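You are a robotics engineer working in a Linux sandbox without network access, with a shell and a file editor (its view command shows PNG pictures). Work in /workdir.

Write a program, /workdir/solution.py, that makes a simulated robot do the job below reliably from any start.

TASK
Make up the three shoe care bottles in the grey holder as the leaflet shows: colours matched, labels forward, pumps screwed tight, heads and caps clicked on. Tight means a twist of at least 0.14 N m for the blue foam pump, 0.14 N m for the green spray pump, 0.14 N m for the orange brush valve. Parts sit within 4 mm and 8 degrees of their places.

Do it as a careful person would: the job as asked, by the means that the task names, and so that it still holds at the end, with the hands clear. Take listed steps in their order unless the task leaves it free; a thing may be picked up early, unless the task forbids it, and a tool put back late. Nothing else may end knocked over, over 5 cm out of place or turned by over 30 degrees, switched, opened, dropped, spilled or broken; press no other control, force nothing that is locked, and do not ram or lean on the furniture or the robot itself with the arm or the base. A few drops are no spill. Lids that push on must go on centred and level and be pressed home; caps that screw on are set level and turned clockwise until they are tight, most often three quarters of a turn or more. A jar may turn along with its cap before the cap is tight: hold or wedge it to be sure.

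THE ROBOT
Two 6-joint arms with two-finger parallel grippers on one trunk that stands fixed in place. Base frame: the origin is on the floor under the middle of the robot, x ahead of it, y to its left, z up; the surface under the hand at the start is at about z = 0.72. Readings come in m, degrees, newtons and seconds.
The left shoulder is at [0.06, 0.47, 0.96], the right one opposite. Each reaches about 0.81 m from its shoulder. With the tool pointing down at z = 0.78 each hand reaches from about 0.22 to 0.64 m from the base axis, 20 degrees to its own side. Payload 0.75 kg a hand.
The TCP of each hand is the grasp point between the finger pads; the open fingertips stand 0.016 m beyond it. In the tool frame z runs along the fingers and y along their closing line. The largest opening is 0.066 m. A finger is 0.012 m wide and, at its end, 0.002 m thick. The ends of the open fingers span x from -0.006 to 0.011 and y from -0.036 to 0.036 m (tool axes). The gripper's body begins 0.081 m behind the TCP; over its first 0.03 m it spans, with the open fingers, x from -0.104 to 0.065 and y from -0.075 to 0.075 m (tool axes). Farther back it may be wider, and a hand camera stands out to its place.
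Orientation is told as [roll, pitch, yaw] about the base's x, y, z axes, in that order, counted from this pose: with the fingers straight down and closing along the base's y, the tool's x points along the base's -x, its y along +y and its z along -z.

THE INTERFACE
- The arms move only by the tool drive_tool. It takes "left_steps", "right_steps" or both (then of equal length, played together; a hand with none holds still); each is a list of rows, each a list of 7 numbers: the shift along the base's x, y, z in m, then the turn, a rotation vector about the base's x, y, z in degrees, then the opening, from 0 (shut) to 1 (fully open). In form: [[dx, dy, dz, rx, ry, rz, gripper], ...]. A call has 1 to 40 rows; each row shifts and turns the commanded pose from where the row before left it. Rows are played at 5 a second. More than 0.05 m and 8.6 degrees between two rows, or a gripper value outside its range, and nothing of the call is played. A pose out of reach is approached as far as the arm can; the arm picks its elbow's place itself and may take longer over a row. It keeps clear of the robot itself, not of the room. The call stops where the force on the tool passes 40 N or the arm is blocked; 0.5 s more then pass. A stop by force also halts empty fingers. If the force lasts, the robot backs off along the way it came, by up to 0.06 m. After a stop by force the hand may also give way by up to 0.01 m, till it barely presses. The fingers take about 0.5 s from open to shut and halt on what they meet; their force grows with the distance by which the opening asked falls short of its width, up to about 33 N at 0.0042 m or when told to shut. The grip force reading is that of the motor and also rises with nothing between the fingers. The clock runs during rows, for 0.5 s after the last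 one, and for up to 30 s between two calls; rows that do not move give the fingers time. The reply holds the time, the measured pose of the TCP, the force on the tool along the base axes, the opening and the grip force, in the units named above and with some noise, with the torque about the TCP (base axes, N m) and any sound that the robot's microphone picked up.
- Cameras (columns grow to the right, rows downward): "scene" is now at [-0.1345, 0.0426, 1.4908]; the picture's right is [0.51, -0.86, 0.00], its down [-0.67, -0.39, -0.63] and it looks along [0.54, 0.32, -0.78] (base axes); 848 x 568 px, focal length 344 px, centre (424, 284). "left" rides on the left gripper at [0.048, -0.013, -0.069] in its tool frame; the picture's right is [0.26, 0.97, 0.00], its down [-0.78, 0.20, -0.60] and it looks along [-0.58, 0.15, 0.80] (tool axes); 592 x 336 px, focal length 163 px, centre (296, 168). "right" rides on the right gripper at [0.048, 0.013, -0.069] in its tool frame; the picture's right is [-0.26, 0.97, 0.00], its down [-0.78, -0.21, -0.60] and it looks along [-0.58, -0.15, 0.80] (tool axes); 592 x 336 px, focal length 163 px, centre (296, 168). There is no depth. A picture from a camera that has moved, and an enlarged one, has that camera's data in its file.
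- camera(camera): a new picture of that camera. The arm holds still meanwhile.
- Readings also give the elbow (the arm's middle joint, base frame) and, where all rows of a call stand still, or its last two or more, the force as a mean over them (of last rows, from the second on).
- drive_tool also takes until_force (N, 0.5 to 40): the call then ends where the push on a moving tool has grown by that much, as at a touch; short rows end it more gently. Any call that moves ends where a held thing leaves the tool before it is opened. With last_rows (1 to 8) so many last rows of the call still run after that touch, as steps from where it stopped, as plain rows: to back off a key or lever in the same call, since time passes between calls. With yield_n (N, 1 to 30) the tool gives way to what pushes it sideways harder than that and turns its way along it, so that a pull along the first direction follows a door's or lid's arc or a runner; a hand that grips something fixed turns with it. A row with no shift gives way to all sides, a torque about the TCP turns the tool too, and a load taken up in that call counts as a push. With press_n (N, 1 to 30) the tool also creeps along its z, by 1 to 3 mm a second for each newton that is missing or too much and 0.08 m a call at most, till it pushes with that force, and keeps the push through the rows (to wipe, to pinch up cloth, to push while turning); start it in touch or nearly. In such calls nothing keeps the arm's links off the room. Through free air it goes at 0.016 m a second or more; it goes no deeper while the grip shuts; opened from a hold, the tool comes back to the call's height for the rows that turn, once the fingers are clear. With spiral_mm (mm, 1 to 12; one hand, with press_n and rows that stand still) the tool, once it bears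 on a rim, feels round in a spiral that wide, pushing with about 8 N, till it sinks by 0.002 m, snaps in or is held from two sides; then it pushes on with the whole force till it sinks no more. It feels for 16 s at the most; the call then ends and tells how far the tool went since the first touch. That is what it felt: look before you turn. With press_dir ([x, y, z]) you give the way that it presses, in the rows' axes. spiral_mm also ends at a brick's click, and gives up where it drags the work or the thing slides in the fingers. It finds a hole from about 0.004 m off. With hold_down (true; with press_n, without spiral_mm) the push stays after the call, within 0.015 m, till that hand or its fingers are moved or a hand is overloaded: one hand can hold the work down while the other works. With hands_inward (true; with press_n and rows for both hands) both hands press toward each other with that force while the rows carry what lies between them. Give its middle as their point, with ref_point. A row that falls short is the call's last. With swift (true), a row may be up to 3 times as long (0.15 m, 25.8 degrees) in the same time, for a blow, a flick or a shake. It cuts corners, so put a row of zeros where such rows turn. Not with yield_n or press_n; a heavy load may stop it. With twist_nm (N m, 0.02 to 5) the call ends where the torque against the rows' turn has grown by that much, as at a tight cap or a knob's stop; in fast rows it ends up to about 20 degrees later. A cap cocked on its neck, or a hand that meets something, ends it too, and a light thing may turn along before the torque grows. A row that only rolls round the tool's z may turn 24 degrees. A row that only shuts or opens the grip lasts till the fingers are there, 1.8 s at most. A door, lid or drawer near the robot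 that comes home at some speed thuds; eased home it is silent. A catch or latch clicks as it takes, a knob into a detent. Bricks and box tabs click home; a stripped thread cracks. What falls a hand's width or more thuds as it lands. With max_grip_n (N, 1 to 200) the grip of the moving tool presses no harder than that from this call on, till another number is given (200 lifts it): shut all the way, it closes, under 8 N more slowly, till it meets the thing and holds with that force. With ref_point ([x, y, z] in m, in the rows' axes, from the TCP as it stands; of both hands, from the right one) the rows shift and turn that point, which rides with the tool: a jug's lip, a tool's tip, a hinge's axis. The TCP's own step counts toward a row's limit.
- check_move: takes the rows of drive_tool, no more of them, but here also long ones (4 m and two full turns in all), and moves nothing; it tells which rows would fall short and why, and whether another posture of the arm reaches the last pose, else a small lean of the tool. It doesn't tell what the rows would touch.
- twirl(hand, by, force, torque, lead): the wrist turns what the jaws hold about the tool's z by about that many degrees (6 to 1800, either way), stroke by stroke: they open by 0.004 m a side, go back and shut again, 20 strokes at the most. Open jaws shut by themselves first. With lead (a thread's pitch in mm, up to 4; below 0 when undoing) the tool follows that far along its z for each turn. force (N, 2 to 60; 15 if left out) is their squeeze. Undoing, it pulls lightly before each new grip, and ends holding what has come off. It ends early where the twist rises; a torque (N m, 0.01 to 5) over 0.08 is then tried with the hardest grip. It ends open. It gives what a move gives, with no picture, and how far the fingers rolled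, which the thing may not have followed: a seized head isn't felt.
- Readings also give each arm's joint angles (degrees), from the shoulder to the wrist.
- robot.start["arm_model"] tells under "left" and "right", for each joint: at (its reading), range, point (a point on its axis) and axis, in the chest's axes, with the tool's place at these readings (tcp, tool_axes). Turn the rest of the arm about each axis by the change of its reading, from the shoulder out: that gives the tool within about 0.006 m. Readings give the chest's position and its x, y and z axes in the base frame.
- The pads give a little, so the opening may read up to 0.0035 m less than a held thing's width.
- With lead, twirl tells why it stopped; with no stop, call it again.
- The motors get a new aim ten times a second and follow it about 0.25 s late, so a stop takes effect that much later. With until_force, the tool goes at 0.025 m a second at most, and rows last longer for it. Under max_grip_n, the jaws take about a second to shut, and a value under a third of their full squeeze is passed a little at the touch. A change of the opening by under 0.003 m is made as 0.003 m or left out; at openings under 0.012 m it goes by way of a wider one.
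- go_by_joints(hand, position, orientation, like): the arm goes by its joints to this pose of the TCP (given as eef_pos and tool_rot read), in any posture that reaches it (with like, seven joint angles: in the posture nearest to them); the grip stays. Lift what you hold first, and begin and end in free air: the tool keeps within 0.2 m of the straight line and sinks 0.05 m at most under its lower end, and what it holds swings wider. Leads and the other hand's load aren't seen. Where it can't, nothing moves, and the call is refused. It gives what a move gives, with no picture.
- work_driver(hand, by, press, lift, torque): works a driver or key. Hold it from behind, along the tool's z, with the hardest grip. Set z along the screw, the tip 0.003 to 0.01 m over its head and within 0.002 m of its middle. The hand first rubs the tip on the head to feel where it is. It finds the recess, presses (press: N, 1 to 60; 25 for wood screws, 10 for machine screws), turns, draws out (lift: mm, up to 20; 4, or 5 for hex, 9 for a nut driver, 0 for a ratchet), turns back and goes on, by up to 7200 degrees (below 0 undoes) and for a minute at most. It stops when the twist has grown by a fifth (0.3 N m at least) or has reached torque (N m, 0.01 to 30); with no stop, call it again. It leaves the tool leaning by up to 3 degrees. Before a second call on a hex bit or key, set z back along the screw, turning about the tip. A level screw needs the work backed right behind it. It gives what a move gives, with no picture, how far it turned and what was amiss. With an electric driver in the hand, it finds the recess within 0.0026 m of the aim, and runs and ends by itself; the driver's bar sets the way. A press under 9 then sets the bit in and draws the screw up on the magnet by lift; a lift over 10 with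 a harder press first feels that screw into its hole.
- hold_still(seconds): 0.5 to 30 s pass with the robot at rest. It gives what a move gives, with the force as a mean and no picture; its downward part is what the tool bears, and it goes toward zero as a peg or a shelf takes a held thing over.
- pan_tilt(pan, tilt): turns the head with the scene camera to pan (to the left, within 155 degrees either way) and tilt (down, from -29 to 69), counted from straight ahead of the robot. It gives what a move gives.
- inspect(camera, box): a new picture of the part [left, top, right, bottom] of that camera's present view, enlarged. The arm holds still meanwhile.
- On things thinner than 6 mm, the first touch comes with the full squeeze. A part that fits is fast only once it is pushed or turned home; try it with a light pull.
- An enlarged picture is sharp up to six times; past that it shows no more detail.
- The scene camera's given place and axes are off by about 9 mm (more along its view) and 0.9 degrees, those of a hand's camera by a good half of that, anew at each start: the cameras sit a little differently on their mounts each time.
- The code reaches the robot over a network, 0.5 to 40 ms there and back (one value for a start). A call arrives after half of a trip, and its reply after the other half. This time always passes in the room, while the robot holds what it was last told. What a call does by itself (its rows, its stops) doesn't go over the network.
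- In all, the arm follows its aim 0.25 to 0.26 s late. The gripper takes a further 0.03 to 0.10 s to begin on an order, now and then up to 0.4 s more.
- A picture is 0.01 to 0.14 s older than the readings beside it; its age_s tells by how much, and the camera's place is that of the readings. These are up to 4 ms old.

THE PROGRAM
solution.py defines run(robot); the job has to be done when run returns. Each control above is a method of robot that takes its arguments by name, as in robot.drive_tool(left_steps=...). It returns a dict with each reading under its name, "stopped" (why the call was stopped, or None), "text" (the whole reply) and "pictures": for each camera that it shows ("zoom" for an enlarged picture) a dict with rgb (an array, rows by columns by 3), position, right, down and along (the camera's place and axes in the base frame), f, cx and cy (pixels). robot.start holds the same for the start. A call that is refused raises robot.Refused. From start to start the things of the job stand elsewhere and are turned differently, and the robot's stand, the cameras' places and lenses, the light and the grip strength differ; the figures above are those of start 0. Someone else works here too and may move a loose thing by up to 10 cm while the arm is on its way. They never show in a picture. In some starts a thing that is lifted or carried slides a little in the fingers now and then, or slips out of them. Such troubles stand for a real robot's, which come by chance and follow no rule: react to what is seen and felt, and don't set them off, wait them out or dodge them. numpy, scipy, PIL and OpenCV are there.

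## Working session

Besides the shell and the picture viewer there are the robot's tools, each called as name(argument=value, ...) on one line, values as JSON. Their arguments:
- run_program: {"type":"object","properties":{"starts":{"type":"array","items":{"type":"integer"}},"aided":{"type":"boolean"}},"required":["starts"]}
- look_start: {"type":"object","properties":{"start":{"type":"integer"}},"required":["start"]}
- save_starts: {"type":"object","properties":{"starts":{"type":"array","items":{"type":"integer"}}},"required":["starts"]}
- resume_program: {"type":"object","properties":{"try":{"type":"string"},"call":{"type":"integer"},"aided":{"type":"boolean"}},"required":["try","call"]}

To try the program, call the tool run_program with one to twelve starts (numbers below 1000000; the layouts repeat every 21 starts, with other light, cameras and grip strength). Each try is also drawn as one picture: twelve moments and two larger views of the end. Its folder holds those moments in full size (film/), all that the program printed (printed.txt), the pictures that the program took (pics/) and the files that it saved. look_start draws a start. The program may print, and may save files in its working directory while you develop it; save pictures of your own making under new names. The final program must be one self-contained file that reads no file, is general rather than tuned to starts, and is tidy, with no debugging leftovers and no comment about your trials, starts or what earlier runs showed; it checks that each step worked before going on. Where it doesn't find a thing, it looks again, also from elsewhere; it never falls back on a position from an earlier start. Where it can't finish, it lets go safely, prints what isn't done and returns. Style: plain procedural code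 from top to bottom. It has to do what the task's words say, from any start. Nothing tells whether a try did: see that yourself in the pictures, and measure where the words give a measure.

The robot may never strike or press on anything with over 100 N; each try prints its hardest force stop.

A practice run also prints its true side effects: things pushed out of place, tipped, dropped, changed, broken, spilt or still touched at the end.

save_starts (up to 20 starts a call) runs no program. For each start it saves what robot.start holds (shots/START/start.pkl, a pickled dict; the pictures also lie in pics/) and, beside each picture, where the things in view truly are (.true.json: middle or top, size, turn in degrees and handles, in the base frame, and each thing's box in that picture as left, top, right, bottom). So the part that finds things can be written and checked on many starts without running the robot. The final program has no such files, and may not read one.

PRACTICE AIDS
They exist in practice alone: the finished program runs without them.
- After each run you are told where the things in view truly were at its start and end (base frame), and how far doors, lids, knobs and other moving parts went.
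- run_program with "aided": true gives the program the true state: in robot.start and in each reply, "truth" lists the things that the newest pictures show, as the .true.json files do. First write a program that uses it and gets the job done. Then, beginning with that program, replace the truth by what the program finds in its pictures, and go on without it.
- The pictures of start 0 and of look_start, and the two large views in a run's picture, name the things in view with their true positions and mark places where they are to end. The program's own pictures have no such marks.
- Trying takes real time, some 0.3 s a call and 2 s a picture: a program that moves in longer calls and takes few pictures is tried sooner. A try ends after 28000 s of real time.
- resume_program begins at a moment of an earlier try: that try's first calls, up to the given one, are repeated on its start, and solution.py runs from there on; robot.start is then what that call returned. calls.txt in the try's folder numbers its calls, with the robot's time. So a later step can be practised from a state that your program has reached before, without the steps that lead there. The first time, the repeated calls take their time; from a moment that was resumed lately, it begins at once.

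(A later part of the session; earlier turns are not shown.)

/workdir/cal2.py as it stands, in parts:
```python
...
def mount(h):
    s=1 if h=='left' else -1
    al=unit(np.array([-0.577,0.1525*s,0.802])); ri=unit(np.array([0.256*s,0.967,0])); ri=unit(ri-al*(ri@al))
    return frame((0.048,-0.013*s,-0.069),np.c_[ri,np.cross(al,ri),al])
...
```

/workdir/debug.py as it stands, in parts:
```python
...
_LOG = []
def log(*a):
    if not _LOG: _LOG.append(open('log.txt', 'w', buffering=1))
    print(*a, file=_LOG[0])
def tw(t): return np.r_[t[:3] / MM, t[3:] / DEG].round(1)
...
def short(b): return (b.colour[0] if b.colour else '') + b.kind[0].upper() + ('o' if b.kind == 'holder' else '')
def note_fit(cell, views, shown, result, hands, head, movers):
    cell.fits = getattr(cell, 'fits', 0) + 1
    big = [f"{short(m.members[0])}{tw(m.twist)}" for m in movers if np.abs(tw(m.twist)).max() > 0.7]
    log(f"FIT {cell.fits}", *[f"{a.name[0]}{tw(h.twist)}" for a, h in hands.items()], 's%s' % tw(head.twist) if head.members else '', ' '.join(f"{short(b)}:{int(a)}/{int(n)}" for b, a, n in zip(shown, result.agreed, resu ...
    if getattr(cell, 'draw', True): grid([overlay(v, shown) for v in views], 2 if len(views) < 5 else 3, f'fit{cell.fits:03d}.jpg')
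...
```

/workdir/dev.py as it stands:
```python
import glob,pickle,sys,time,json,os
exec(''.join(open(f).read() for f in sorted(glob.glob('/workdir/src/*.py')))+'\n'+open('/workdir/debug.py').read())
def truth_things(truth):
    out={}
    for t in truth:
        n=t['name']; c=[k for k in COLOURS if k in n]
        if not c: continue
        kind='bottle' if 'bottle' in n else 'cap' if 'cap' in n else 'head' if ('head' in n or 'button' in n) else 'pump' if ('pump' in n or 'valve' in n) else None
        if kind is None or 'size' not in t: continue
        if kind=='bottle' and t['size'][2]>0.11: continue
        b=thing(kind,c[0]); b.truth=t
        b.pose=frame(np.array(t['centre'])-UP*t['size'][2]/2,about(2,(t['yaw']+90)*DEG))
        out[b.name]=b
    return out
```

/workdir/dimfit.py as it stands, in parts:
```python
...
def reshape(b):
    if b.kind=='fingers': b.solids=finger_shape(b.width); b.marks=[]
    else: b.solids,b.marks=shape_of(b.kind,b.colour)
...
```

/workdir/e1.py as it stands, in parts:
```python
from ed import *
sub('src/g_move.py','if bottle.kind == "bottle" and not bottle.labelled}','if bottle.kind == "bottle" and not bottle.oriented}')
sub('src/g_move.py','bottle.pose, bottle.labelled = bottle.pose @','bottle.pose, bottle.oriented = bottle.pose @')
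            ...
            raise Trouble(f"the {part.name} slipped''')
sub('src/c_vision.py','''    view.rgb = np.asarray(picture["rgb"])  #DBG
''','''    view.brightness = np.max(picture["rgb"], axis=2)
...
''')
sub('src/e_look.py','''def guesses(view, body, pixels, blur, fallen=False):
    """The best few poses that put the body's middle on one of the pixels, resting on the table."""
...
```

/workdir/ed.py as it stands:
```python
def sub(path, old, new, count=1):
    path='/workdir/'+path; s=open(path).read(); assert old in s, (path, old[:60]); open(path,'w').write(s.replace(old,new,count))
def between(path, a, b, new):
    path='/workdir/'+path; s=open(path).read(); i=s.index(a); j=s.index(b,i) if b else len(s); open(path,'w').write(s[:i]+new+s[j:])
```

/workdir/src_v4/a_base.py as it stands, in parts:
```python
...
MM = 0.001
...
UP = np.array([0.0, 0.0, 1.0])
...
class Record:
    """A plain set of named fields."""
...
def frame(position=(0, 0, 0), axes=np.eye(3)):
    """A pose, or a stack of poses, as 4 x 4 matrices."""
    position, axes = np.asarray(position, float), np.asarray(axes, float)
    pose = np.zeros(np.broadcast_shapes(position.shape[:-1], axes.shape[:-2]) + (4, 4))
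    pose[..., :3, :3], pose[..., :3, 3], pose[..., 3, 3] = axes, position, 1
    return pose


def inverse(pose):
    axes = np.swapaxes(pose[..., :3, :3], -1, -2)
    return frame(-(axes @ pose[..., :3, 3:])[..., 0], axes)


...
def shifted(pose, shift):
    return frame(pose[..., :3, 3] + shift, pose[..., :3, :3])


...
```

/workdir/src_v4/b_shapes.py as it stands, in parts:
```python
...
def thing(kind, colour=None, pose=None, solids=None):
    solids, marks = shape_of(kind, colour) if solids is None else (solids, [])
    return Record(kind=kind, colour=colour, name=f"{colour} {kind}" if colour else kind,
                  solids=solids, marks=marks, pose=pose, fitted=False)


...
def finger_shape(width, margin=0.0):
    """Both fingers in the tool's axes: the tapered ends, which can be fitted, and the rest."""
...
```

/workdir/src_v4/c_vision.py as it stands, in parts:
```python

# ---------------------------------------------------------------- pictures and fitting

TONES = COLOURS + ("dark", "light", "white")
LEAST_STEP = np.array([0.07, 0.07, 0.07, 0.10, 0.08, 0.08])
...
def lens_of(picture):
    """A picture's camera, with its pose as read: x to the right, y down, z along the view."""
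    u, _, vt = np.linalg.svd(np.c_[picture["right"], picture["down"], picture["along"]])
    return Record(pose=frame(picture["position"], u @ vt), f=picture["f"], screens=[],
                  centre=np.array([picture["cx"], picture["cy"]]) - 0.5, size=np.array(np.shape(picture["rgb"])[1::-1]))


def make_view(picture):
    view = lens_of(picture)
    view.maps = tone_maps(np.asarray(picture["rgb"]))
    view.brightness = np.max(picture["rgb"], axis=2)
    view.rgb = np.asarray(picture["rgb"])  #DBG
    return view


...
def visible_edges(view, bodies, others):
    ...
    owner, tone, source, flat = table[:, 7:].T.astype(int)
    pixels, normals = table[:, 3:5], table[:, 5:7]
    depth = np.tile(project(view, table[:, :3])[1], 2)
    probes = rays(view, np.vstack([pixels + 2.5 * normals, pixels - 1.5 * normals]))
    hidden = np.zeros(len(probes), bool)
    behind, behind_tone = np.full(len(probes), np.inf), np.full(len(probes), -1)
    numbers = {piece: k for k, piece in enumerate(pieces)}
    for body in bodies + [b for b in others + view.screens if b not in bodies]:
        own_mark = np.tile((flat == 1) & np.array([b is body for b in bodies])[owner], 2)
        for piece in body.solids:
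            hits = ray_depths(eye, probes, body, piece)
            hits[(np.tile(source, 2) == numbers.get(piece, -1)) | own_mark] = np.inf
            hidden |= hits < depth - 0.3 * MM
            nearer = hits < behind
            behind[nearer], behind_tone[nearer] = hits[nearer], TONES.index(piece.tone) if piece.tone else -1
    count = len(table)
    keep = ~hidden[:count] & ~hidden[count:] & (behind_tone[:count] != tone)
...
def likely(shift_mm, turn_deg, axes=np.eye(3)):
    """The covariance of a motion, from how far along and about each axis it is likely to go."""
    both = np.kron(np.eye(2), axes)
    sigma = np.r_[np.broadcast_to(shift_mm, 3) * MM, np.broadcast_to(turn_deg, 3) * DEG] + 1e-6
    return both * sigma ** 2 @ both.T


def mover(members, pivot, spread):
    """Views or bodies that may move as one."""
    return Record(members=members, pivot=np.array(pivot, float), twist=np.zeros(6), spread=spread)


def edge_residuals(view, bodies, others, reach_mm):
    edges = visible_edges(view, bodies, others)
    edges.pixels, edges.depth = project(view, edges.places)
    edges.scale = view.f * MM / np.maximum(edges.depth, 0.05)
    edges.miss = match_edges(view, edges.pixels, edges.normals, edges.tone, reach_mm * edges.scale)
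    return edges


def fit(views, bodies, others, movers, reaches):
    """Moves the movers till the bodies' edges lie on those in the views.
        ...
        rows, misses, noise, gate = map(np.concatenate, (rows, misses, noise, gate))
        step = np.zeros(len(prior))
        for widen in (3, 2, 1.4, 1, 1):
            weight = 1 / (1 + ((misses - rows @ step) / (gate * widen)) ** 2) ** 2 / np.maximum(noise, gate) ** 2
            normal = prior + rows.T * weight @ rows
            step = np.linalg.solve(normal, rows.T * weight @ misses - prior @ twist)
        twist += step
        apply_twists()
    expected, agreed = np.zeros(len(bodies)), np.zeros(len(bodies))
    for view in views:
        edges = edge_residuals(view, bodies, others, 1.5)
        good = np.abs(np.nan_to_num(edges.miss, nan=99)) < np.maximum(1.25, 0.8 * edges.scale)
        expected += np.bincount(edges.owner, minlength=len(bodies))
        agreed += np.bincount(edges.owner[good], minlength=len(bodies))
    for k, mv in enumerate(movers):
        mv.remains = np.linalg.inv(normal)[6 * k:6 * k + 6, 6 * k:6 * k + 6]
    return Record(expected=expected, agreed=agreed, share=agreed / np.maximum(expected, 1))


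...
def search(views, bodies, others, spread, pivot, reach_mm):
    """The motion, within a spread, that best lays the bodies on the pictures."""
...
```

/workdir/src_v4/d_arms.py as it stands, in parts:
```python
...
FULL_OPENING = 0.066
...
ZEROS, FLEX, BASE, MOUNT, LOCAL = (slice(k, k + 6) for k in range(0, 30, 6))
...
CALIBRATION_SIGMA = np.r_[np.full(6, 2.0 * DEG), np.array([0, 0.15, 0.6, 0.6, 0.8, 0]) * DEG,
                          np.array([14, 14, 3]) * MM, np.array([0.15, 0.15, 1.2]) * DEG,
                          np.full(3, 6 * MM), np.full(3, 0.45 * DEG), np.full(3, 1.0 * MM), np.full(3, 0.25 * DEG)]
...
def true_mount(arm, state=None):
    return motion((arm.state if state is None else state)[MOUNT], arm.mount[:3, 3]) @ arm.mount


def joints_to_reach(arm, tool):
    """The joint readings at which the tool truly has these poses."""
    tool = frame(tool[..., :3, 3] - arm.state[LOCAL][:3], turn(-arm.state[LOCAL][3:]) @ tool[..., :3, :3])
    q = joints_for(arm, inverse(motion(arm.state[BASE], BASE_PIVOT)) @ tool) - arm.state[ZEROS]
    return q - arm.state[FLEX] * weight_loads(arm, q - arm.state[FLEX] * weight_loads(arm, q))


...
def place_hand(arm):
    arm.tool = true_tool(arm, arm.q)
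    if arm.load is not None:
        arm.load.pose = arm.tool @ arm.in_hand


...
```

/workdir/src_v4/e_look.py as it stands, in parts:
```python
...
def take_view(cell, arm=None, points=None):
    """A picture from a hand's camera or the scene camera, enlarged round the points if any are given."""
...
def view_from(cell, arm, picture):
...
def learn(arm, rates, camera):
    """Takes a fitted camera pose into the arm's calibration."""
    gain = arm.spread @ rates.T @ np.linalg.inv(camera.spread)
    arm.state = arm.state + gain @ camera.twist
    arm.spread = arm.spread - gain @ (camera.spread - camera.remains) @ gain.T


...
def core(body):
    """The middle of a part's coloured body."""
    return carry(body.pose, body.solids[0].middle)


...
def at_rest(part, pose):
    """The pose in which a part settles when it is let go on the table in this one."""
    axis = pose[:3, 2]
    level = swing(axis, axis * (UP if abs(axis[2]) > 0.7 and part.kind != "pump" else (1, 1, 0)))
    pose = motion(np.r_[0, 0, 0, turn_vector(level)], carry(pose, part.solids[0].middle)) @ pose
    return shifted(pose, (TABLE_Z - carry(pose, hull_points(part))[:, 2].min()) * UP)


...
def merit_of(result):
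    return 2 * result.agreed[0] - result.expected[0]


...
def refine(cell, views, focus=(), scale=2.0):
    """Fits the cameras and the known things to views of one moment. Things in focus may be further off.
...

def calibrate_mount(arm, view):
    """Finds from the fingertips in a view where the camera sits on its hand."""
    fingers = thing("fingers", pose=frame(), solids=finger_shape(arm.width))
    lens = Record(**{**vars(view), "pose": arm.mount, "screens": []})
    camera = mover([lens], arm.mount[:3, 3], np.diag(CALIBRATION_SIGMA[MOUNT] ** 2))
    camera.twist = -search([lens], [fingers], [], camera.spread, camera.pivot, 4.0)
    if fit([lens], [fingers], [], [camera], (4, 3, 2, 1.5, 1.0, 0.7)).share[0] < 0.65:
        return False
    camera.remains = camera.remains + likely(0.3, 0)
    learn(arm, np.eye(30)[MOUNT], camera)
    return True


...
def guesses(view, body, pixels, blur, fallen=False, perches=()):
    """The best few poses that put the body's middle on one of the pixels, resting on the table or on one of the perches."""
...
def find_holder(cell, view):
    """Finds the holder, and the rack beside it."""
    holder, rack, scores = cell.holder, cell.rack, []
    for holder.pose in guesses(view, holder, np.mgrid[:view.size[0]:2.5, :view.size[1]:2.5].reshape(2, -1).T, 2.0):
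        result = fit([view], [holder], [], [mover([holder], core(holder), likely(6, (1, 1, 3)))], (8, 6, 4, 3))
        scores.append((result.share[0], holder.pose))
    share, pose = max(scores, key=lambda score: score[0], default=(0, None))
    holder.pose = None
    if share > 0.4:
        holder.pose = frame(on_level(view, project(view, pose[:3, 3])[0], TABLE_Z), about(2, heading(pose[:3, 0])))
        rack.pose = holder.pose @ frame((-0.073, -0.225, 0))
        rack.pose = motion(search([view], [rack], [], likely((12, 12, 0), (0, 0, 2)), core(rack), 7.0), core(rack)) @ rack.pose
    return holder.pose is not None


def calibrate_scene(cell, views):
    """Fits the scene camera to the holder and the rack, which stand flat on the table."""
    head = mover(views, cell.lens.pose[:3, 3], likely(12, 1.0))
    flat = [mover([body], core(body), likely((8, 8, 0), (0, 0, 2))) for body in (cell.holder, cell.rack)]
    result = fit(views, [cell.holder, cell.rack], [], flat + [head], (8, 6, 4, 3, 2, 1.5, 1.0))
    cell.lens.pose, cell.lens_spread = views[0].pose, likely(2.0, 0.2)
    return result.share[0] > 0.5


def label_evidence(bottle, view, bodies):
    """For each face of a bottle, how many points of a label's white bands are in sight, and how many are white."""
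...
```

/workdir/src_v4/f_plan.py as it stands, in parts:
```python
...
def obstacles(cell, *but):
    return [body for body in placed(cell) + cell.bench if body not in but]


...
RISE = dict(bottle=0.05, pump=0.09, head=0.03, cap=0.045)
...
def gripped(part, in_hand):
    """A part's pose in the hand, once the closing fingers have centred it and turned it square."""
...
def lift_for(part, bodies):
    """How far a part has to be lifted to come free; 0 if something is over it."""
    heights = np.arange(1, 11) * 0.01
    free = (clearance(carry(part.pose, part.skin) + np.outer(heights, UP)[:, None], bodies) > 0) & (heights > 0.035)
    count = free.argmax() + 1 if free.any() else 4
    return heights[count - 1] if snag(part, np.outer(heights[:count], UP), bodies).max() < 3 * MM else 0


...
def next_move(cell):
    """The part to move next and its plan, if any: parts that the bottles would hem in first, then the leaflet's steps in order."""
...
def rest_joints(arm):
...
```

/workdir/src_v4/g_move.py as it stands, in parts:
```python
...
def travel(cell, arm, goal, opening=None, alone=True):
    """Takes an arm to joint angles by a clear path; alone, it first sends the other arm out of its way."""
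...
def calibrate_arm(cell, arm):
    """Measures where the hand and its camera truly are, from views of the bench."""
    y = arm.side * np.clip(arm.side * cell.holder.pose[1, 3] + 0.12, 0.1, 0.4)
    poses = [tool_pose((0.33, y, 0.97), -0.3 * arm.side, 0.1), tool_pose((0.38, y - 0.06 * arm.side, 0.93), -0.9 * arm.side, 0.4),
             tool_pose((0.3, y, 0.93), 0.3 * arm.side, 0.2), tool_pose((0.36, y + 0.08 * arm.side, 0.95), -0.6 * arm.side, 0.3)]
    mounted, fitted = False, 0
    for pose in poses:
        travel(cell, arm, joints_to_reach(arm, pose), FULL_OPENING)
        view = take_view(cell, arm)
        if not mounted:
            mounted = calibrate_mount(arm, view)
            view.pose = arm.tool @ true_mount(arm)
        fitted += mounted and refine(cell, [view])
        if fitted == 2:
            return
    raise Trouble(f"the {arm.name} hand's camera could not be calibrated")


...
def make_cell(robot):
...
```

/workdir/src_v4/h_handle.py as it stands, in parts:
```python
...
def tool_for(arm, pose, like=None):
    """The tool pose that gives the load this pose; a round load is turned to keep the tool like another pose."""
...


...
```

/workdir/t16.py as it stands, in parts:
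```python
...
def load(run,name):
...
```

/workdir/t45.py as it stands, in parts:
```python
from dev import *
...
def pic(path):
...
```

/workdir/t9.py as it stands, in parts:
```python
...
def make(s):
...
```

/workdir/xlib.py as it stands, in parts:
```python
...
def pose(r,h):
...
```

```bash
cd /workdir && grep -B7 "lowered 26" runs/028_start20/log.txt | grep -v "^FIT\|settled" | cut -c1-150 | head -70; grep -B3 "lowered 26" runs/028_start20/log.txt | grep FIT | cut -c1-90,140-330 | head -12
```

```text
      err [-0 -0.02 0.1 0.06 -0.21 -0.02] way [0 -1 0 -1 0 0] [0.3 -0.1 -0.3]
line up 0.53 37.4 0.38 True
  #109  264.9 l  7 [459.4 20.9 818.8] w41.5 g 32.6 F [1.1 -1.2 -2.5] T [-0.01 -0.03 0]  
      err [-0.09 0.19 -0.22 0.06 0.09 0.04] way [-1 1 1 1 -1 -1] [-0.3 -0.7 -0.8]
lowered 26 0.8 24.9 0.18 True
--
      err [-0.01 -0 -0.04 -0.16 0.09 0.08] way [0 -1 0 1 1 0] [0.2 -0.5 0]
line up 0.53 37.0 0.43 True
  #167  352.6 r  7 [459.1 -53.2 825.1] w41.5 g 32.9 F [0.2 0.2 4.3] T [-0.18 0.34 0.08]  
      err [-0.04 -0.13 -0.56 -0.11 0.6 0.33] way [1 1 1 1 -1 -1] [1 0.4 4.1]
lowered 26 1.59 30.5 0.02 True
--
      err [-0 0.06 -0.24 -0.04 0.26 -0.03] way [0 0 0 0 -1 0] [0.1 0 0.6]
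line up 0.55 37.0 0.16 True
  #180  361.8 r  7 [458.6 -53.4 825.3] w41.5 g 33.2 F [1.3 0.5 3.9] T [-0.3 0.02 -0.12]  
      err [-0.02 -0.32 -0.17 -0.04 0.29 0.01] way [-1 1 1 1 -1 -1] [0.6 0.3 4.2]
lowered 26 1.67 30.6 0.22 True
--
      err [-0.02 -0.08 0.03 0.02 0.2 0.02] way [0 1 0 0 0 0] [-0.4 -0.5 0.5]
line up 0.73 36.4 0.4 True
  #215  394.4 r  7 [458.9 -53.2 825.2] w41.5 g 33.3 F [0.2 -1 4.3] T [-0.31 0.18 -0.02]  
      err [-0.06 -0.15 -0.52 -0 0.57 0.04] way [-1 1 1 1 -1 -1] [0.9 0.4 4.1]
lowered 26 1.45 30.2 0.15 True
--
      err [-0.02 0.04 -0.07 0.02 0.11 -0.03] way [0 0 0 0 1 0] [-0 -0.1 -0.1]
line up 0.76 38.1 0.07 True
  #233  407.7 r  8 [458.7 -53.2 825.2] w41.5 g 33.0 F [-0.2 -2.2 5.7] T [-0.29 0.16 0.09]  
      err [-0 -0.35 -0.12 -0.08 0.17 -0.11] way [-1 1 1 1 -1 -1] [0.7 0.5 4.2]
lowered 26 1.61 30.5 0.32 True
--
      err [0.04 0.11 0.01 0.01 -0.16 -0.16] way [0 -1 0 -1 0 0] [0.1 0.1 -1.1]
line up 0.71 36.7 0.71 True
  #308  524.3 r  7 [459.1 -132.2 825] w41.5 g 33.4 F [-1.9 -3.2 5.1] T [-0.12 0.18 0.03]  
      err [-0.14 -0.29 -0.25 0.13 0.41 0.16] way [-1 1 1 1 -1 -1] [1.4 0.5 4.4]
lowered 26 2.24 30.9 0.44 True
--
      err [0.01 -0.05 -0.01 -0.13 -0.07 0.12] way [0 -1 0 1 0 0] [0.3 -0.1 0.3]
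line up 0.15 37.2 0.32 True
  #322  534.6 r  7 [459.2 -132.2 825.1] w41.5 g 33.0 F [-2.2 -2.4 4.8] T [0 0.24 0.1]  
      err [-0.17 -0.34 -0.1 0.4 0.32 -0.16] way [1 1 1 1 -1 -1] [1.3 0.3 4.4]
lowered 26 2.2 30.9 0.53 True
--
      err [-0 -0.02 0.03 0.01 -0.03 -0.01] way [0 0 0 1 0 0] [0 -0.1 0.1]
line up 0.78 37.9 0.58 True
  #362  570.4 r  8 [458.1 -132.8 824.3] w41.5 g 32.9 F [0.4 -0.5 0.2] T [-0.04 0.01 0.04]  
      err [-0.07 -0.47 0.13 0.07 0.12 -0.18] way [-1 1 1 1 -1 -1] [0.3 -0.1 3.8]
lowered 26 1.11 30.1 0.5 True
--
      err [-0.01 -0.03 0.07 0.02 -0.1 -0.05] way [0 0 0 0 1 0] [0.1 -0.3 -0.1]
line up 0.59 36.4 0.16 True
  #375  579.4 r  7 [458.5 -132.6 825.1] w41.5 g 32.5 F [-1.3 -1.2 -0.3] T [0 0.01 0.06]  
      err [-0.05 -0.46 -0.11 -0.32 0.3 0.32] way [1 1 1 1 -1 -1] [0.7 0.1 4.5]
lowered 26 1.53 30.8 0.5 True
--
      err [0.01 -0.11 0.29 -0.04 -0.28 0.11] way [0 -1 0 0 0 0] [-0.2 -0 -0.3]
line up 0.33 38.0 0.64 True
  #431  681.2 r  7 [458.9 -52.7 818.6] w41.5 g 32.7 F [2.4 3.5 -0.7] T [-0.04 -0.02 -0.03]  
      err [0.07 0.21 -0.23 -0.06 -0.03 0.16] way [-1 1 1 1 -1 1] [0 1 -0.8]
lowered 26 0.84 25.1 0.15 True
--
      err [-0 -0.02 0.11 -0.25 -0.14 0.24] way [0 0 0 0 1 0] [0 -0 -0.1]
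line up 0.4 37.3 0.09 True
  #470  750.6 r  7 [452.3 -128 819.2] w41.5 g 32.9 F [0.9 1.8 -2] T [0 0 -0.04]  
      err [0.05 0.12 -0.07 -0.22 -0 0.35] way [-1 1 1 -1 -1 1] [0.1 0.5 -0.4]
lowered 26 0.78 25.9 0.12 True
FIT 26 l[-0.2 -0.2 -0.1 0 0 -0]  Ho:62/92 bB:135/148 bC:41/48
FIT 37 l[-0 -0 -0 0 -0 0] r[-0.1 -0 0.2 -0.1 0 0] s[-0 -0.1 -0 0 -0 0] Ho:556/631 bB:202/2
FIT 40 l[-0 -0 -0 0 0 0] r[0.1 0 0.2 -0 -0 0] s[-0 -0.1 0 0 -0 0] Ho:555/631 bB:198/206 gB
FIT 45 l[0 -0.1 0 -0 -0 -0] r[-0.2 -0.1 0.2 -0 0 0] s[-0 -0 0 0 0 -0] Ho:549/627 bB:201/20
FIT 49 l[-0 -0.1 0 0 -0 -0] r[-0.2 0 0.1 0 -0 0] s[-0 -0 0 0 -0 -0] Ho:546/620 bB:200/202 
FIT 64 l[-0 0.1 -0.1 0 -0 -0] r[0.1 0.1 0.3 -0 -0 0] s[-0 -0 0 0 0 -0] Ho:543/565 R:27/27 
FIT 67 l[-0 0 -0 0 -0 -0] r[0.1 -0.1 0.4 -0 -0 0.1] s[0 -0 -0 0 0 -0] Ho:544/565 R:27/27 b
FIT 73 l[-0 0.1 -0.1 0 0 -0] r[-0 0.2 0.2 -0 -0 0] s[-0 -0 0 0 0 0] Ho:531/557 R:26/26 bB:
FIT 76 l[-0 0.1 -0.1 0 0 -0] r[0.2 0.1 0.2 -0 -0 0] s[0 -0.1 0 0 0 0] Ho:538/566 R:29/29 b
FIT 89 l[0.1 -0.1 -0.1 0 0 -0] r[-0 -0 0.1 -0 -0 -0]  Ho:300/310 bB:27/27 gB:189/192 gC:15
FIT 99 l[0.1 -0.1 -0.1 0 0 0] r[-0.1 0.1 -0.1 -0 -0 -0]  Ho:109/140 R:58/88 bB:1/1 gB:121/
```

```bash
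cd /workdir && cat > t47.py <<'EOF'
from t45 import *
def cands(view):
    holder = thing('holder'); out = []
    for holder.pose in guesses(view, holder, np.mgrid[:view.size[0]:2.5, :view.size[1]:2.5].reshape(2, -1).T, 2.0):
        result = fit([view], [holder], [], [mover([holder], core(holder), likely(6, (1, 1, 3)))], (8, 6, 4, 3))
        out.append('%s %d/%d' % ((holder.pose[:2, 3] / MM).round(0), result.agreed[0], result.expected[0]))
    return out
for run in sys.argv[1:]:
    p = sorted(glob.glob(f'{run}/pics/*_scene.png'))[1]
    t = time.time(); print(run[5:], *cands(make_view(pic(p))), '%.1fs' % (time.time() - t), sep=' | ', flush=True)
EOF
export OMP_NUM_THREADS=1; (python3 t47.py runs/028_start* runs/025_start[0-4] > /tmp/a.txt &) ; python3 t47.py runs/026_start* runs/025_start[5-9] > /tmp/b.txt; sleep 5; cat /tmp/a.txt /tmp/b.txt
```

```text
028_start20 | [456 -53] 242/286 | [461 -90] 134/286 | [458 23] 98/283 | [465 98] 68/277 | [382 55] 75/293 | 2.7s
028_start23 | [464 138] 196/238 | [464 214] 84/238 | [700 651] 60/212 | [464 63] 84/242 | [702 605] 49/211 | 2.2s
028_start24 | [524 -27] 193/231 | [525 7] 96/230 | [526 -104] 99/229 | [771 464] 55/199 | [532 -180] 67/229 | 2.1s
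028_start25 | [515 28] 211/236 | [516 -7] 96/237 | [518 -47] 92/237 | [520 104] 92/233 | [766 502] 68/204 | 2.3s
028_start26 | [518 53] 212/239 | [517 -21] 85/241 | [521 95] 77/238 | [520 129] 78/235 | [763 555] 67/211 | 2.3s
028_start27 | [510 32] 224/265 | [511 107] 83/263 | [511 -4] 104/265 | [509 -42] 91/266 | [594 -312] 60/260 | 2.5s
028_start28 | [476 54] 184/239 | [479 130] 80/235 | [478 -22] 85/241 | [721 572] 56/211 | [722 530] 59/208 | 2.3s
028_start29 | [470 131] 221/239 | [467 206] 91/239 | [469 88] 88/242 | [471 56] 90/243 | [698 636] 65/214 | 2.3s
028_start30 | [498 -14] 201/225 | [500 5] 121/224 | [500 -90] 85/226 | [496 137] 55/220 | [586 -623] 63/231 | 2.2s
028_start31 | [575 31] 196/229 | [572 -3] 85/232 | [571 106] 78/229 | [664 -313] 47/227 | [612 -215] 47/229 | 2.2s
028_start32 | [531 25] 195/230 | [534 3] 120/229 | [533 100] 81/227 | [776 539] 63/201 | [770 -750] 42/223 | 2.2s
028_start33 | [514 34] 187/256 | [514 109] 92/254 | [521 -41] 87/256 | [753 551] 64/223 | [757 509] 53/221 | 2.4s
025_start0 | [472 302] 185/232 | [472 226] 85/233 | [471 251] 84/232 | [423 275] 66/237 | [473 377] 80/232 | 2.1s
025_start1 | [453 -38] 249/271 | [452 -14] 132/272 | [453 -1] 114/270 | [453 -112] 98/271 | [453 37] 100/270 | 2.4s
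025_start2 | [475 127] 187/245 | [477 203] 84/244 | [719 632] 63/217 | [475 53] 87/248 | [425 185] 47/251 | 2.2s
025_start3 | [537 -29] 190/225 | [538 -104] 93/227 | [538 5] 85/225 | [541 46] 75/224 | [779 -623] 32/215 | 2.0s
025_start4 | [510 27] 257/276 | [510 2] 136/277 | [507 101] 103/275 | [733 497] 69/244 | [741 535] 69/241 | 2.6s
026_start10 | [563 32] 245/271 | [557 -6] 107/273 | [560 -42] 99/273 | [559 106] 100/270 | [595 -318] 66/274 | 2.5s
026_start11 | [543 39] 198/234 | [542 115] 84/233 | [546 -36] 78/235 | [544 -4] 82/234 | [474 -47] 54/243 | 2.2s
026_start12 | [505 40] 169/238 | [504 115] 89/238 | [505 -34] 70/240 | [736 548] 72/211 | [740 500] 52/208 | 2.1s
026_start13 | [482 -10] 224/262 | [486 15] 120/259 | [410 -24] 78/271 | [484 -85] 91/263 | [732 482] 65/227 | 2.4s
026_start14 | [570 44] 220/245 | [573 120] 86/240 | [570 -30] 81/247 | [577 263] 40/238 | [495 51] 59/255 | 2.3s
026_start15 | [446 95] 236/266 | [368 194] 71/276 | [662 588] 70/238 | [777 -430] 51/241 | [774 -624] 58/247 | 2.4s
026_start16 | [479 66] 241/263 | [478 90] 132/263 | [478 -8] 91/266 | [718 569] 79/232 | [404 75] 82/275 | 2.4s
026_start17 | [466 260] 224/250 | [393 272] 68/260 | [708 711] 53/221 | [688 -452] 41/240 | [680 -351] 33/237 | 2.3s
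026_start18 | [468 76] 210/230 | [467 95] 127/230 | [704 581] 56/202 | [412 183] 62/232 | [686 -629] 31/224 | 2.2s
026_start19 | [489 -8] 210/230 | [404 99] 76/238 | [751 514] 61/199 | [489 -84] 98/232 | [416 -6] 71/239 | 2.1s
026_start21 | [482 305] 179/221 | [483 230] 92/221 | [441 278] 66/227 | [487 382] 83/220 | [409 203] 74/231 | 2.1s
026_start22 | [454 -17] 206/227 | [450 5] 118/228 | [449 -90] 85/230 | [698 493] 54/199 | [772 -596] 60/208 | 2.0s
025_start5 | [505 83] 207/232 | [744 560] 62/205 | [736 -664] 36/225 | [600 -365] 60/229 | [742 -472] 38/218 | 2.1s
025_start6 | [516 12] 190/226 | [606 -333] 55/221 | [743 479] 59/199 | [608 -367] 55/223 | [517 88] 79/226 | 2.1s
025_start7 | [456 72] 208/260 | [457 95] 112/260 | [455 -3] 95/262 | [687 533] 56/229 | [696 576] 56/226 | 2.2s
025_start8 | [453 133] 261/278 | [453 208] 107/279 | [450 58] 104/284 | [692 634] 81/247 | [451 83] 105/283 | 2.6s
025_start9 | [487 -15] 225/248 | [488 3] 131/247 | [490 -90] 91/249 | [484 136] 69/244 | [420 -99] 56/256 | 2.3s
```

```bash
cd /workdir && cat > t48.py <<'EOF'
from t47 import *
start = pickle.load(open('shots/0/start.pkl', 'rb'))
cell = make_cell(Record(start=start, Refused=0))
for a in cell.arms: a.q = rest_joints(a); place_hand(a)
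P = pic('runs/028_start28/pics/006_scene.png'); cell.lens = lens_of(P)
print(*cands(view_from(cell, None, P)), sep=' | ')
EOF
export OMP_NUM_THREADS=1; python3 t48.py; cat ed.py; cat mock.py | head -120
```

```text
[476 54] 184/239 | [204 -675] 28/36 | [205 -724] 7/15 | [207 -634] 37/73 | [162 -636] 4/21
def sub(path, old, new, count=1):
    path='/workdir/'+path; s=open(path).read(); assert old in s, (path, old[:60]); open(path,'w').write(s.replace(old,new,count))
def between(path, a, b, new):
    path='/workdir/'+path; s=open(path).read(); i=s.index(a); j=s.index(b,i) if b else len(s); open(path,'w').write(s[:i]+new+s[j:])
"""Offline stand-in for the robot: my own kinematics, servo and a painter's renderer. Only for catching bugs."""
from dev import *
import copy
LY=pickle.load(open('/workdir/layouts.pkl','rb'))
START=pickle.load(open('/workdir/shots/0/start.pkl','rb'))
RGB=dict(blue=(45,85,175),green=(45,130,55),orange=(225,120,45),white=(240,240,235),dark=(45,45,48),light=(245,245,245))
PALE=dict(blue=(140,175,225),green=(135,195,140),orange=(240,180,125))
class Mock:
    class Refused(Exception): pass
    def __init__(s,lay,seed=0):
        s.r=r=np.random.default_rng(seed); H,ps=LY[lay]; s.t=0
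        s.holder=thing('holder',pose=frame(H)); s.rack=thing('rack',pose=frame(H+(-.073,-.225,0))); s.bench=bench(s.holder)
        s.parts=[thing(k,c,ps[f'{c} {k}'].copy()) for k in ('bottle','pump','head','cap') for c in COLOURS]
        for p in s.parts: p.skin=skin(p.solids,4*MM); p.screw=0; p.on=False
        s.arms=[make_arm(START,'left',1),make_arm(START,'right',-1)]
        for a in s.arms:
            a.state=r.normal(size=30)*CALIBRATION_SIGMA*.6; a.state[BASE]=0; a.state[LOCAL]=0
            a.q=joints_for(a,read_tool(START,a.name)); a.cmd=links(a,a.aim+r.normal(size=6)*.2*DEG).tool; a.width=FULL_OPENING; a.grip=0; a.skin=hand_skin(a.side); a.tz=0; place_hand(a)
        s.err=motion(r.normal(size=6)*np.r_[[5*MM]*3,[.5*DEG]*3],np.array([-.13,.04,1.49])); s.lens=lens_of(START['pictures']['scene']); s.hits={}
        s.start={**s.reply(),'pictures':START['pictures']}
    def reply(s,stopped=None,text=''):
        d=dict(time=s.t,stopped=stopped,text=text,pictures={},heard=text)
        for a in s.arms:
            T=links(a,a.q).tool; y,p,r=Rotation.from_matrix(T[:3,:3]@np.diag([-1,1,-1.])).as_euler('ZYX',degrees=True)
            d.update({a.name+'_eef_pos':T[:3,3].round(4),a.name+'_tool_rot':np.round([r,p,y],1),a.name+'_width':a.width,a.name+'_grasp_force':a.grip,a.name+'_ft_force':np.zeros(3),a.name+'_wrist_torque':np.array([0,0,a.tz])})
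        return d
    def pan_tilt(s,pan,tilt):
        s.lens.pose=frame(s.lens.pose[:3,3],about(2,pan*DEG)@about(1,tilt*DEG)@np.array([[0,0,1.],[-1,0,0],[0,-1,0]])); return s.reply()
    def hold_still(s,seconds): s.t+=seconds; return s.reply()
    def camera(s,camera): return s.inspect(camera,None)
    def inspect(s,camera,box):
        a=next((a for a in s.arms if a.name==camera),None); L=a.lens if a else s.lens
        read=links(a,a.q).tool@a.mount if a else L.pose; true=a.tool@true_mount(a) if a else s.err@L.pose
        k=L.size[0]/(box[2]-box[0]) if box else 1; c=((L.centre+.5)-(box[:2] if box else 0))*k
        v=Record(pose=true,f=L.f*k,centre=c-.5,size=L.size); im=np.full((L.size[1],L.size[0],3),(185,180,168),np.uint8); todo=[]
        for b in [s.holder,s.rack]+s.parts+s.bench[4:8]+[thing('hand',pose=x.tool,solids=finger_shape(x.width) if x is a else hand_shape(x.side,x.width)) for x in s.arms]:
            for p in b.solids:
                col=(PALE if b.kind=='cap' else RGB).get(p.tone,RGB['dark'] if b.kind=='hand' else (70,70,70) if b.kind=='holder' else (225,225,222))
                if b.kind=='holder' and p.tone: col=(95,95,97)
                P=carry(b.pose,p.points); items=[(P,col)]
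                if p is b.solids[-1 if b.kind=='bottle' else 0]: items+=[(carry(b.pose,m.points),RGB[m.tone]) for m in b.marks if (carry(inverse(b.pose),true[:3,3])-m.points.mean(0))@m.normal>0]
                if b.kind=='bottle' and p is b.solids[0] and carry(inverse(b.pose),true[:3,3])[0]<-.021: items+=[(carry(b.pose,panel(-21,-17,17,z0,z1,'').points),RGB['white']) for z0,z1 in((10,38),(64,76))]
                todo.append((np.linalg.norm(P.mean(0)-true[:3,3])+.2*(b.kind=='holder')*(P[:,2].max()<.73)+.03*(b.kind=='holder'),items))
        for _,items in sorted(todo,key=lambda t:-t[0]):
            for P,col in items:
                px,d=project(v,P); px=px[d>.012]
                if len(px)>2: cv2.fillConvexPoly(im,cv2.convexHull((np.clip(px,-3e4,3e4)*16).round().astype(np.int32)),col,cv2.LINE_AA,4)
        pic=dict(rgb=im,position=read[:3,3],right=read[:3,0],down=read[:3,1],along=read[:3,2],f=v.f,cx=c[0],cy=c[1]); s.t+=.1
        return dict(pictures={'zoom' if box else camera:pic},text='',stopped=None)
    def seat(s,p):
        par=s.holder if p.kind=='bottle' else next(b for b in s.parts if b.colour==p.colour and b.kind==PARENT[p.kind])
        return par.pose@frame((0,.075*(1-COLOURS.index(p.colour))*(p.kind=='bottle'),SEAT_HEIGHT[p.kind]))
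    def drive_tool(s,left_steps=None,right_steps=None,**o):
        a=s.arms[left_steps is None]; rows=np.array(left_steps or right_steps); text=''; stopped=None
        assert len(rows)<=40 and np.linalg.norm(rows[:,:3],axis=1).max()<=.05 and np.linalg.norm(rows[:,3:6],axis=1).max()<=8.6 and 0<=rows[:,6].min() and rows[:,6].max()<=1
        a.cmd=shifted(a.cmd,s.r.normal(size=3)*.15*MM); noise=s.r.normal(size=3)*.6*MM
        for row in rows:
            s.t+=.2; a.cmd=frame(a.cmd[:3,3]+row[:3],turn(row[3:6]*DEG)@a.cmd[:3,:3]); aim=joints_for(a,shifted(a.cmd,noise)); mid,band=dead_band(a,a.q)
            q0=a.q; q1=np.clip(a.q,aim+a.q-mid-band,aim+a.q-mid+band); p=a.load; T0=a.tool
            for f in np.linspace(0,1,9)[1:] if p else [1]:
                last=a.q; z0=p and p.pose[2,3]; a.q=q0+f*(q1-q0); place_hand(a)
                if p and p.pose[2,3]<z0-1e-5 and p.pose[2,3]<.93:
                    rel=(inverse(s.seat(p))@p.pose)[:3,3]; over=np.hypot(*rel[:2])<.004 or p.on; rest=0 if p.on else dict(bottle=0,pump=6,head=6,cap=1.4)[p.kind]*MM
                    if over and p.kind in('head','cap') and not p.on and rel[2]<rest and true_tool(a,q0)[2,3]-true_tool(a,q1)[2,3]>4.5*MM: p.on=True; text='snap'; rest=0
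                    if carry(p.pose,hull_points(p))[:,2].min()<TABLE_Z-3e-4 or (over and rel[2]<rest-3e-4) or (p.on and p.kind!='bottle' and np.hypot(*rel[:2])>.002): a.q=last; place_hand(a); break
            w=row[6]*FULL_OPENING; a.tz=0; g=getattr(a,'turning',None)
            if g is not None:
                g.screw-=twist_between(T0,a.tool)[5]/DEG
                if g.screw>=714.3:
                    g.screw=715; a.tz=.3; g.on=True
                    if 'twist_nm' in o: stopped='the torque grew'; a.cmd=links(a,dead_band(a,a.q)[0]).tool; break
                g.pose=s.seat(g)@frame((0,0,6*MM*(1-g.screw/715)))
                if w>a.width+1e-3: a.turning=None
                else: continue
            if p and s.slip(a,p): stopped='left the tool'; a.cmd=links(a,dead_band(a,a.q)[0]).tool; break
            if p and w>a.width+1e-3:
                a.load=None; a.grip=0; rel=(inverse(s.seat(p))@p.pose)
                if np.hypot(*rel[:2,3])<.004 and rel[2,3]<.02: p.pose=s.seat(p)@frame((0,0,6*MM*(p.kind=='pump'))); p.on=p.on or p.kind=='bottle'; p.rests=True
                else: p.pose=at_rest(p,p.pose)
            if a.load is None:
                if w<a.width:
                    for b in sorted(s.parts,key=lambda b:('cap','head','pump','bottle').index(b.kind)):
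                        P=carry(inverse(a.tool)@b.pose,b.skin); P=P[(np.abs(P[:,0]-.0032)<.006)&(P[:,2]<.0165)&(P[:,2]>0)&(np.abs(P[:,1])<a.width/2+.001)]
                        if len(P) and np.ptp(P[:,1])>w:
                            w=np.ptp(P[:,1])
                            if b.kind=='pump' and getattr(b,'rests',0): a.turning=b; break
                            a.load=b; a.grip=33; a.in_hand=gripped(b,inverse(a.tool)@b.pose); place_hand(a); break
                a.width=w
            for b in [s.holder,s.rack]+s.parts+s.bench:
                if b is not a.load and b is not getattr(a,'turning',None) and np.linalg.norm(b.pose[:3,3]-a.tool[:3,3])<.6:
                    c=hand_clearance(a,a.tool[None],a.width,[b],0,0)[0]
                    if c<-.5*MM: s.hits[b.name]=min(s.hits.get(b.name,0),float(round(c/MM,1))); log('MOCK hit',b.name,round(c/MM,1),a.name,a.width)
            s.nudge(a)
        s.t+=.5; return s.reply(stopped,text)
    def slip(s,a,p):
        if 'slip' not in sys.argv or p.pose[2,3]<.76 or s.r.uniform()>.004: return False
        if s.r.uniform()<.6: a.in_hand=motion(np.r_[s.r.normal(size=3)*(3,0,3)*MM,0,s.r.normal()*8*DEG,0],PAD)@a.in_hand; place_hand(a); log('MOCK slide',p.name); return False
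        for _ in range(200):
            old=p.pose; p.pose=frame(old[:3,3]+s.r.normal(size=3)*.04,about(2,s.r.uniform(0,7))@about(1,np.pi/2*(s.r.integers(3) if p.kind in('head','cap') else 1 if p.kind=='pump' else 0))); p.pose=at_rest(p,p.pose)
            if p.pose[0,3]>s.holder.pose[0,3]-.2 and clearance(carry(p.pose,p.skin)[None],[b for b in [s.holder,s.rack]+s.parts+s.bench if b is not p],floor=0)[0]>0: break
            p.pose=old
        a.load=None; a.width=0; log('MOCK drop',p.name,p.pose[:3,3],p.pose[:3,2]); return True
    def nudge(s,a):
        if 'nudge' not in sys.argv or a.load or s.r.uniform()>.02: return
        p=min(s.parts,key=lambda p:np.linalg.norm(core(p)-a.tool[:3,3]))
        if not .07<np.linalg.norm(core(p)-a.tool[:3,3])<.16 or getattr(p,'rests',0) or getattr(p,'moved',0) or not flat_on_table(p): return
        for _ in range(200):
            pose=motion(np.r_[s.r.uniform(-.07,.07,2),0,0,0,s.r.uniform(-1,1)],core(p))@p.pose
            if pose[0,3]>s.holder.pose[0,3]-.19 and clearance(carry(pose,p.skin)[None],[b for b in [s.holder,s.rack,hand_body(a,10)]+s.parts+s.bench if b is not p],floor=0)[0]>.01: p.pose=pose; p.moved=1; log('MOCK nudge',p.name); return
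if __name__=='__main__':
    os.makedirs('/workdir/v/m'+sys.argv[2],exist_ok=True); os.chdir('/workdir/v/m'+sys.argv[2])
    if sys.argv[1]!='-': exec(open('/workdir/'+sys.argv[1]).read())
    m=Mock(int(sys.argv[2])); t=time.time()
    try: run(m)
    finally: print('lay',sys.argv[2],'cpu %.0f'%(time.time()-t),'robot %.0f'%m.t,'hits',m.hits,'on',[short(p) for p in m.parts if p.on])
```

```bash
cd /workdir && cat > e4.py <<'EOF'
from ed import *
# C: empty lists
sub('src/c_vision.py', 'np.array([b is body for b in bodies])[owner]', 'np.array([b is body for b in bodies], bool)[owner]')
sub('src/c_vision.py', '''    expected, agreed = np.zeros(len(bodies)), np.zeros(len(bodies))
    for view in views:
        edges = edge_residuals(view, bodies, others, 1.5)
        good = np.abs(np.nan_to_num(edges.miss, nan=99)) < np.maximum(1.25, 0.8 * edges.scale)
''', '''    expected, agreed = np.zeros(len(bodies)), np.zeros(len(bodies))
    for view in views:
        edges = edge_residuals(view, bodies, others, 1.5)
        good = np.abs(np.nan_to_num(edges.miss, nan=99)) < np.maximum(1.25, 0.8 * edges.scale)
        view.tally = (good.sum(), len(good))  #DBG
''')
sub('debug.py', '''if n > 0), *big)''', '''if n > 0), 'V', *['%s%d/%d' % (v.arm.name[0] if v.arm else 's', *v.tally) for v in views], *big)''')
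# A: mount
between('src/e_look.py', 'def calibrate_mount', '\n\n# ------', '''def calibrate_mount(arm, views):
    """Finds where the camera sits on its hand, from the open fingertips against the backgrounds of several views."""
    fingers, spread = [thing("fingers", pose=frame(), solids=finger_shape(FULL_OPENING))], np.diag(CALIBRATION_SIGMA[MOUNT] ** 2)
    best, best_merit = None, 0
    for chosen in [slice(None), *(slice(k, k + 1) for k in range(len(views)))]:
        lenses = [Record(**{**vars(view), "pose": arm.mount, "screens": []}) for view in views]
        camera = mover(lenses, arm.mount[:3, 3], spread)
        camera.twist = -search(lenses[chosen], fingers, [], spread, camera.pivot, 4.0)
        result = fit(lenses, fingers, [], [camera], (4, 3, 2, 1.5, 1.0, 0.7))
        log("mount", arm.name, tw(camera.twist), result.share)  #DBG
        if result.share[0] > 0.75 and merit_of(result) > best_merit:
            best, best_merit = camera, merit_of(result)
    if best:
        best.remains = len(views) * best.remains + likely(0.3, 0)
        learn(arm, np.eye(30)[MOUNT], best)
    return best is not None
''')
sub('src/g_move.py', '''    mounted, fitted = False, 0
    for pose in poses:
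        travel(cell, arm, joints_to_reach(arm, pose), FULL_OPENING)
        view = take_view(cell, arm)
        if not mounted:
            mounted = calibrate_mount(arm, view)
            view.pose = arm.tool @ true_mount(arm)
        fitted += mounted and refine(cell, [view])
''', '''    arm.state, arm.spread = np.zeros(30), np.diag(CALIBRATION_SIGMA ** 2 + 1e-14)
    views, mounted, fitted = [make_view(cell.robot.start["pictures"][arm.name]), take_view(cell, arm)], False, 0
    for pose in poses:
        travel(cell, arm, joints_to_reach(arm, pose), FULL_OPENING)
        views.append(take_view(cell, arm))
        if not mounted:
            mounted = calibrate_mount(arm, views)
            views[-1].pose = arm.tool @ true_mount(arm)
        fitted += mounted and refine(cell, views[-1:])
''')
# B: holder
sub('src/e_look.py', '''        scores.append((result.share[0], holder.pose))
    share, pose = max(scores, key=lambda score: score[0], default=(0, None))
    holder.pose = None
    if share > 0.4:
''', '''        scores.append((result.agreed[0] * result.share[0], holder.pose))
    score, pose = max(scores, key=lambda score: score[0], default=(0, None))
    holder.pose = None
    if score > 50:
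''')
sub('src/e_look.py', '''    return result.share[0] > 0.5


def label''', '''    log("scene", result.agreed, result.expected)  #DBG
    return result.share.min() > 0.6 and result.agreed[0] > 250


def label''')
EOF
python3 e4.py; grep -n "start_width\|_width" shots/*/pics/* 2>/dev/null | head -2; python3 - <<'EOF'
import pickle,glob
print({(pickle.load(open(f,'rb'))['left_width'],pickle.load(open(f,'rb'))['right_width']) for f in glob.glob('/workdir/shots/*/start.pkl')})
EOF
cat > t49.py <<'EOF'
from t45 import *
start = pickle.load(open('shots/0/start.pkl', 'rb'))
import dev; dev._LOG.append(sys.stdout)
for run in sys.argv[1:]:
    cell = make_cell(Record(start=start, Refused=0))
    for a in cell.arms: a.q = rest_joints(a); place_hand(a)
    P = pic(sorted(glob.glob(f'{run}/pics/*_scene.png'))[1]); cell.lens = lens_of(P)
    ok = find_holder(cell, view_from(cell, None, P))
    views = [view_from(cell, None, pic(p)) for p in sorted(glob.glob(f'{run}/pics/*_zoom.png'))[:6]]
    print(run, ok, calibrate_scene(cell, views), cell.holder.pose[:3, 3] / MM, flush=True)
EOF
export OMP_NUM_THREADS=1; (python3 t49.py runs/028_start* runs/025_start[0-4] > /tmp/a.txt &) ; python3 t49.py runs/026_start* runs/025_start[5-9] > /tmp/b.txt; sleep 8; cat /tmp/a.txt /tmp/b.txt | paste - -
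```

```text
{(0.0661, 0.0661), (0.066, 0.066), (0.0659, 0.0659)}
scene [898 319] [1051 319]	runs/028_start20 True True [458.07 -53.44 720]
scene [914 305] [1087 308]	runs/028_start23 True True [462.53 139.01 720]
scene [1007 332] [1127 332]	runs/028_start24 True True [522.78 -30.89 720]
scene [1040 323] [1094 326]	runs/028_start25 True True [515.46 27.48 720]
scene [1045 323] [1116 325]	runs/028_start26 True True [519.18 53.39 720]
scene [1001 306] [1095 306]	runs/028_start27 True True [508.85 32.3 720]
scene [0 0] [0 0]	runs/028_start28 True False [478.4 53.86 720]
scene [1037 288] [1065 309]	runs/028_start29 True True [469.36 132.59 720]
scene [1102 347] [1167 348]	runs/028_start30 True True [494.1 -17.04 720]
scene [989 357] [1129 359]	runs/028_start31 True True [573.32 31.91 720]
scene [985 344] [1138 348]	runs/028_start32 True True [531.42 25.02 720]
scene [818 311] [1073 312]	runs/028_start33 True True [512.01 32.89 720]
scene [1005 351] [1227 352]	runs/025_start0 True True [470.34 299.84 720]
scene [986 304] [1035 318]	runs/025_start1 True True [455.98 -36.92 720]
scene [914 307] [1104 310]	runs/025_start2 True True [472.24 128.02 720]
scene [1034 368] [1177 368]	runs/025_start3 True True [534.3 -30.55 720]
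scene [1011 295] [1049 304]	runs/025_start4 True True [509.4 26.91 720]
scene [996 324] [1084 324]	runs/026_start10 True True [559.29 32.43 720]
scene [952 329] [1110 330]	runs/026_start11 True True [538.66 37.83 720]
scene [828 320] [1098 321]	runs/026_start12 True True [503.77 40.83 720]
scene [963 299] [1059 311]	runs/026_start13 True True [479.58 -10.99 720]
scene [1035 322] [1104 323]	runs/026_start14 True True [566.84 42.77 720]
scene [1012 301] [1058 303]	runs/026_start15 True True [445.63 97.46 720]
scene [1053 310] [1085 310]	runs/026_start16 True True [478.25 67.12 720]
scene [1133 314] [1190 314]	runs/026_start17 True True [465.87 260.54 720]
scene [1059 338] [1093 342]	runs/026_start18 True True [465.51 76.72 720]
scene [1088 332] [1136 332]	runs/026_start19 True True [485.85 -10.28 720]
scene [1086 421] [1325 421]	runs/026_start21 True True [479.1 302.32 720]
scene [1075 349] [1120 349]	runs/026_start22 True True [452.08 -16.49 720]
scene [1084 331] [1129 334]	runs/025_start5 True True [505.46 81.99 720]
scene [1036 356] [1143 358]	runs/025_start6 True True [516.84 13.51 720]
scene [839 294] [1072 311]	runs/025_start7 True True [456.36 73.41 720]
scene [1076 271] [1112 306]	runs/025_start8 True True [452.89 133.6 720]
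scene [1014 296] [1065 312]	runs/025_start9 True True [484.54 -16.01 720]
```

```bash
cd /workdir && cat > t50.py <<'EOF'
from t9 import *
import copy
out=[]
for s in map(int,sys.argv[2:]):
    cell=make(s); cell.robot=None
    for n in range(40):
        if all(p.fitted for p in cell.parts): break
        e,plan=next_move(cell)
        if not plan: break
        p=plan.part; arm=plan.arm
        lift = max(lift_for(p, obstacles(cell, p)), 0.04) * UP if plan.lift is None else plan.lift
        tool=shifted(p.pose@plan.hold,lift)
        arm.load=p; arm.in_hand=gripped(p,inverse(plan.hold)); arm.q=joints_to_reach(arm,tool); arm.width=plan.width; place_hand(arm)
        goal=joints_to_reach(arm,tool_for(arm,shifted(plan.pose,(RISE[p.kind] if plan.final else .03)*UP),plan.tool))
        out.append((s,short(p)+('' if plan.final else '~'),cell.arms.index(arm),arm.q.copy(),goal,arm.in_hand,plan.width,cell.parts.index(p),[(b.pose.copy(),b.fitted) for b in cell.parts]))
        arm.load=None; arm.q=rest_joints(arm); place_hand(arm)
        p.pose=plan.pose if plan.final else at_rest(p,plan.pose); p.fitted=plan.final
pickle.dump(out,open(sys.argv[1],'wb'))
EOF
export OMP_NUM_THREADS=1; time ( python3 t50.py /tmp/c1.pkl 0 1 2 3 4 5 6 7 8 9 & python3 t50.py /tmp/c2.pkl 10 11 12 13 14 15 16 17 18 19; wait )
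```

```text
real	5m7.616s
user	9m13.006s
sys	0m5.155s
```

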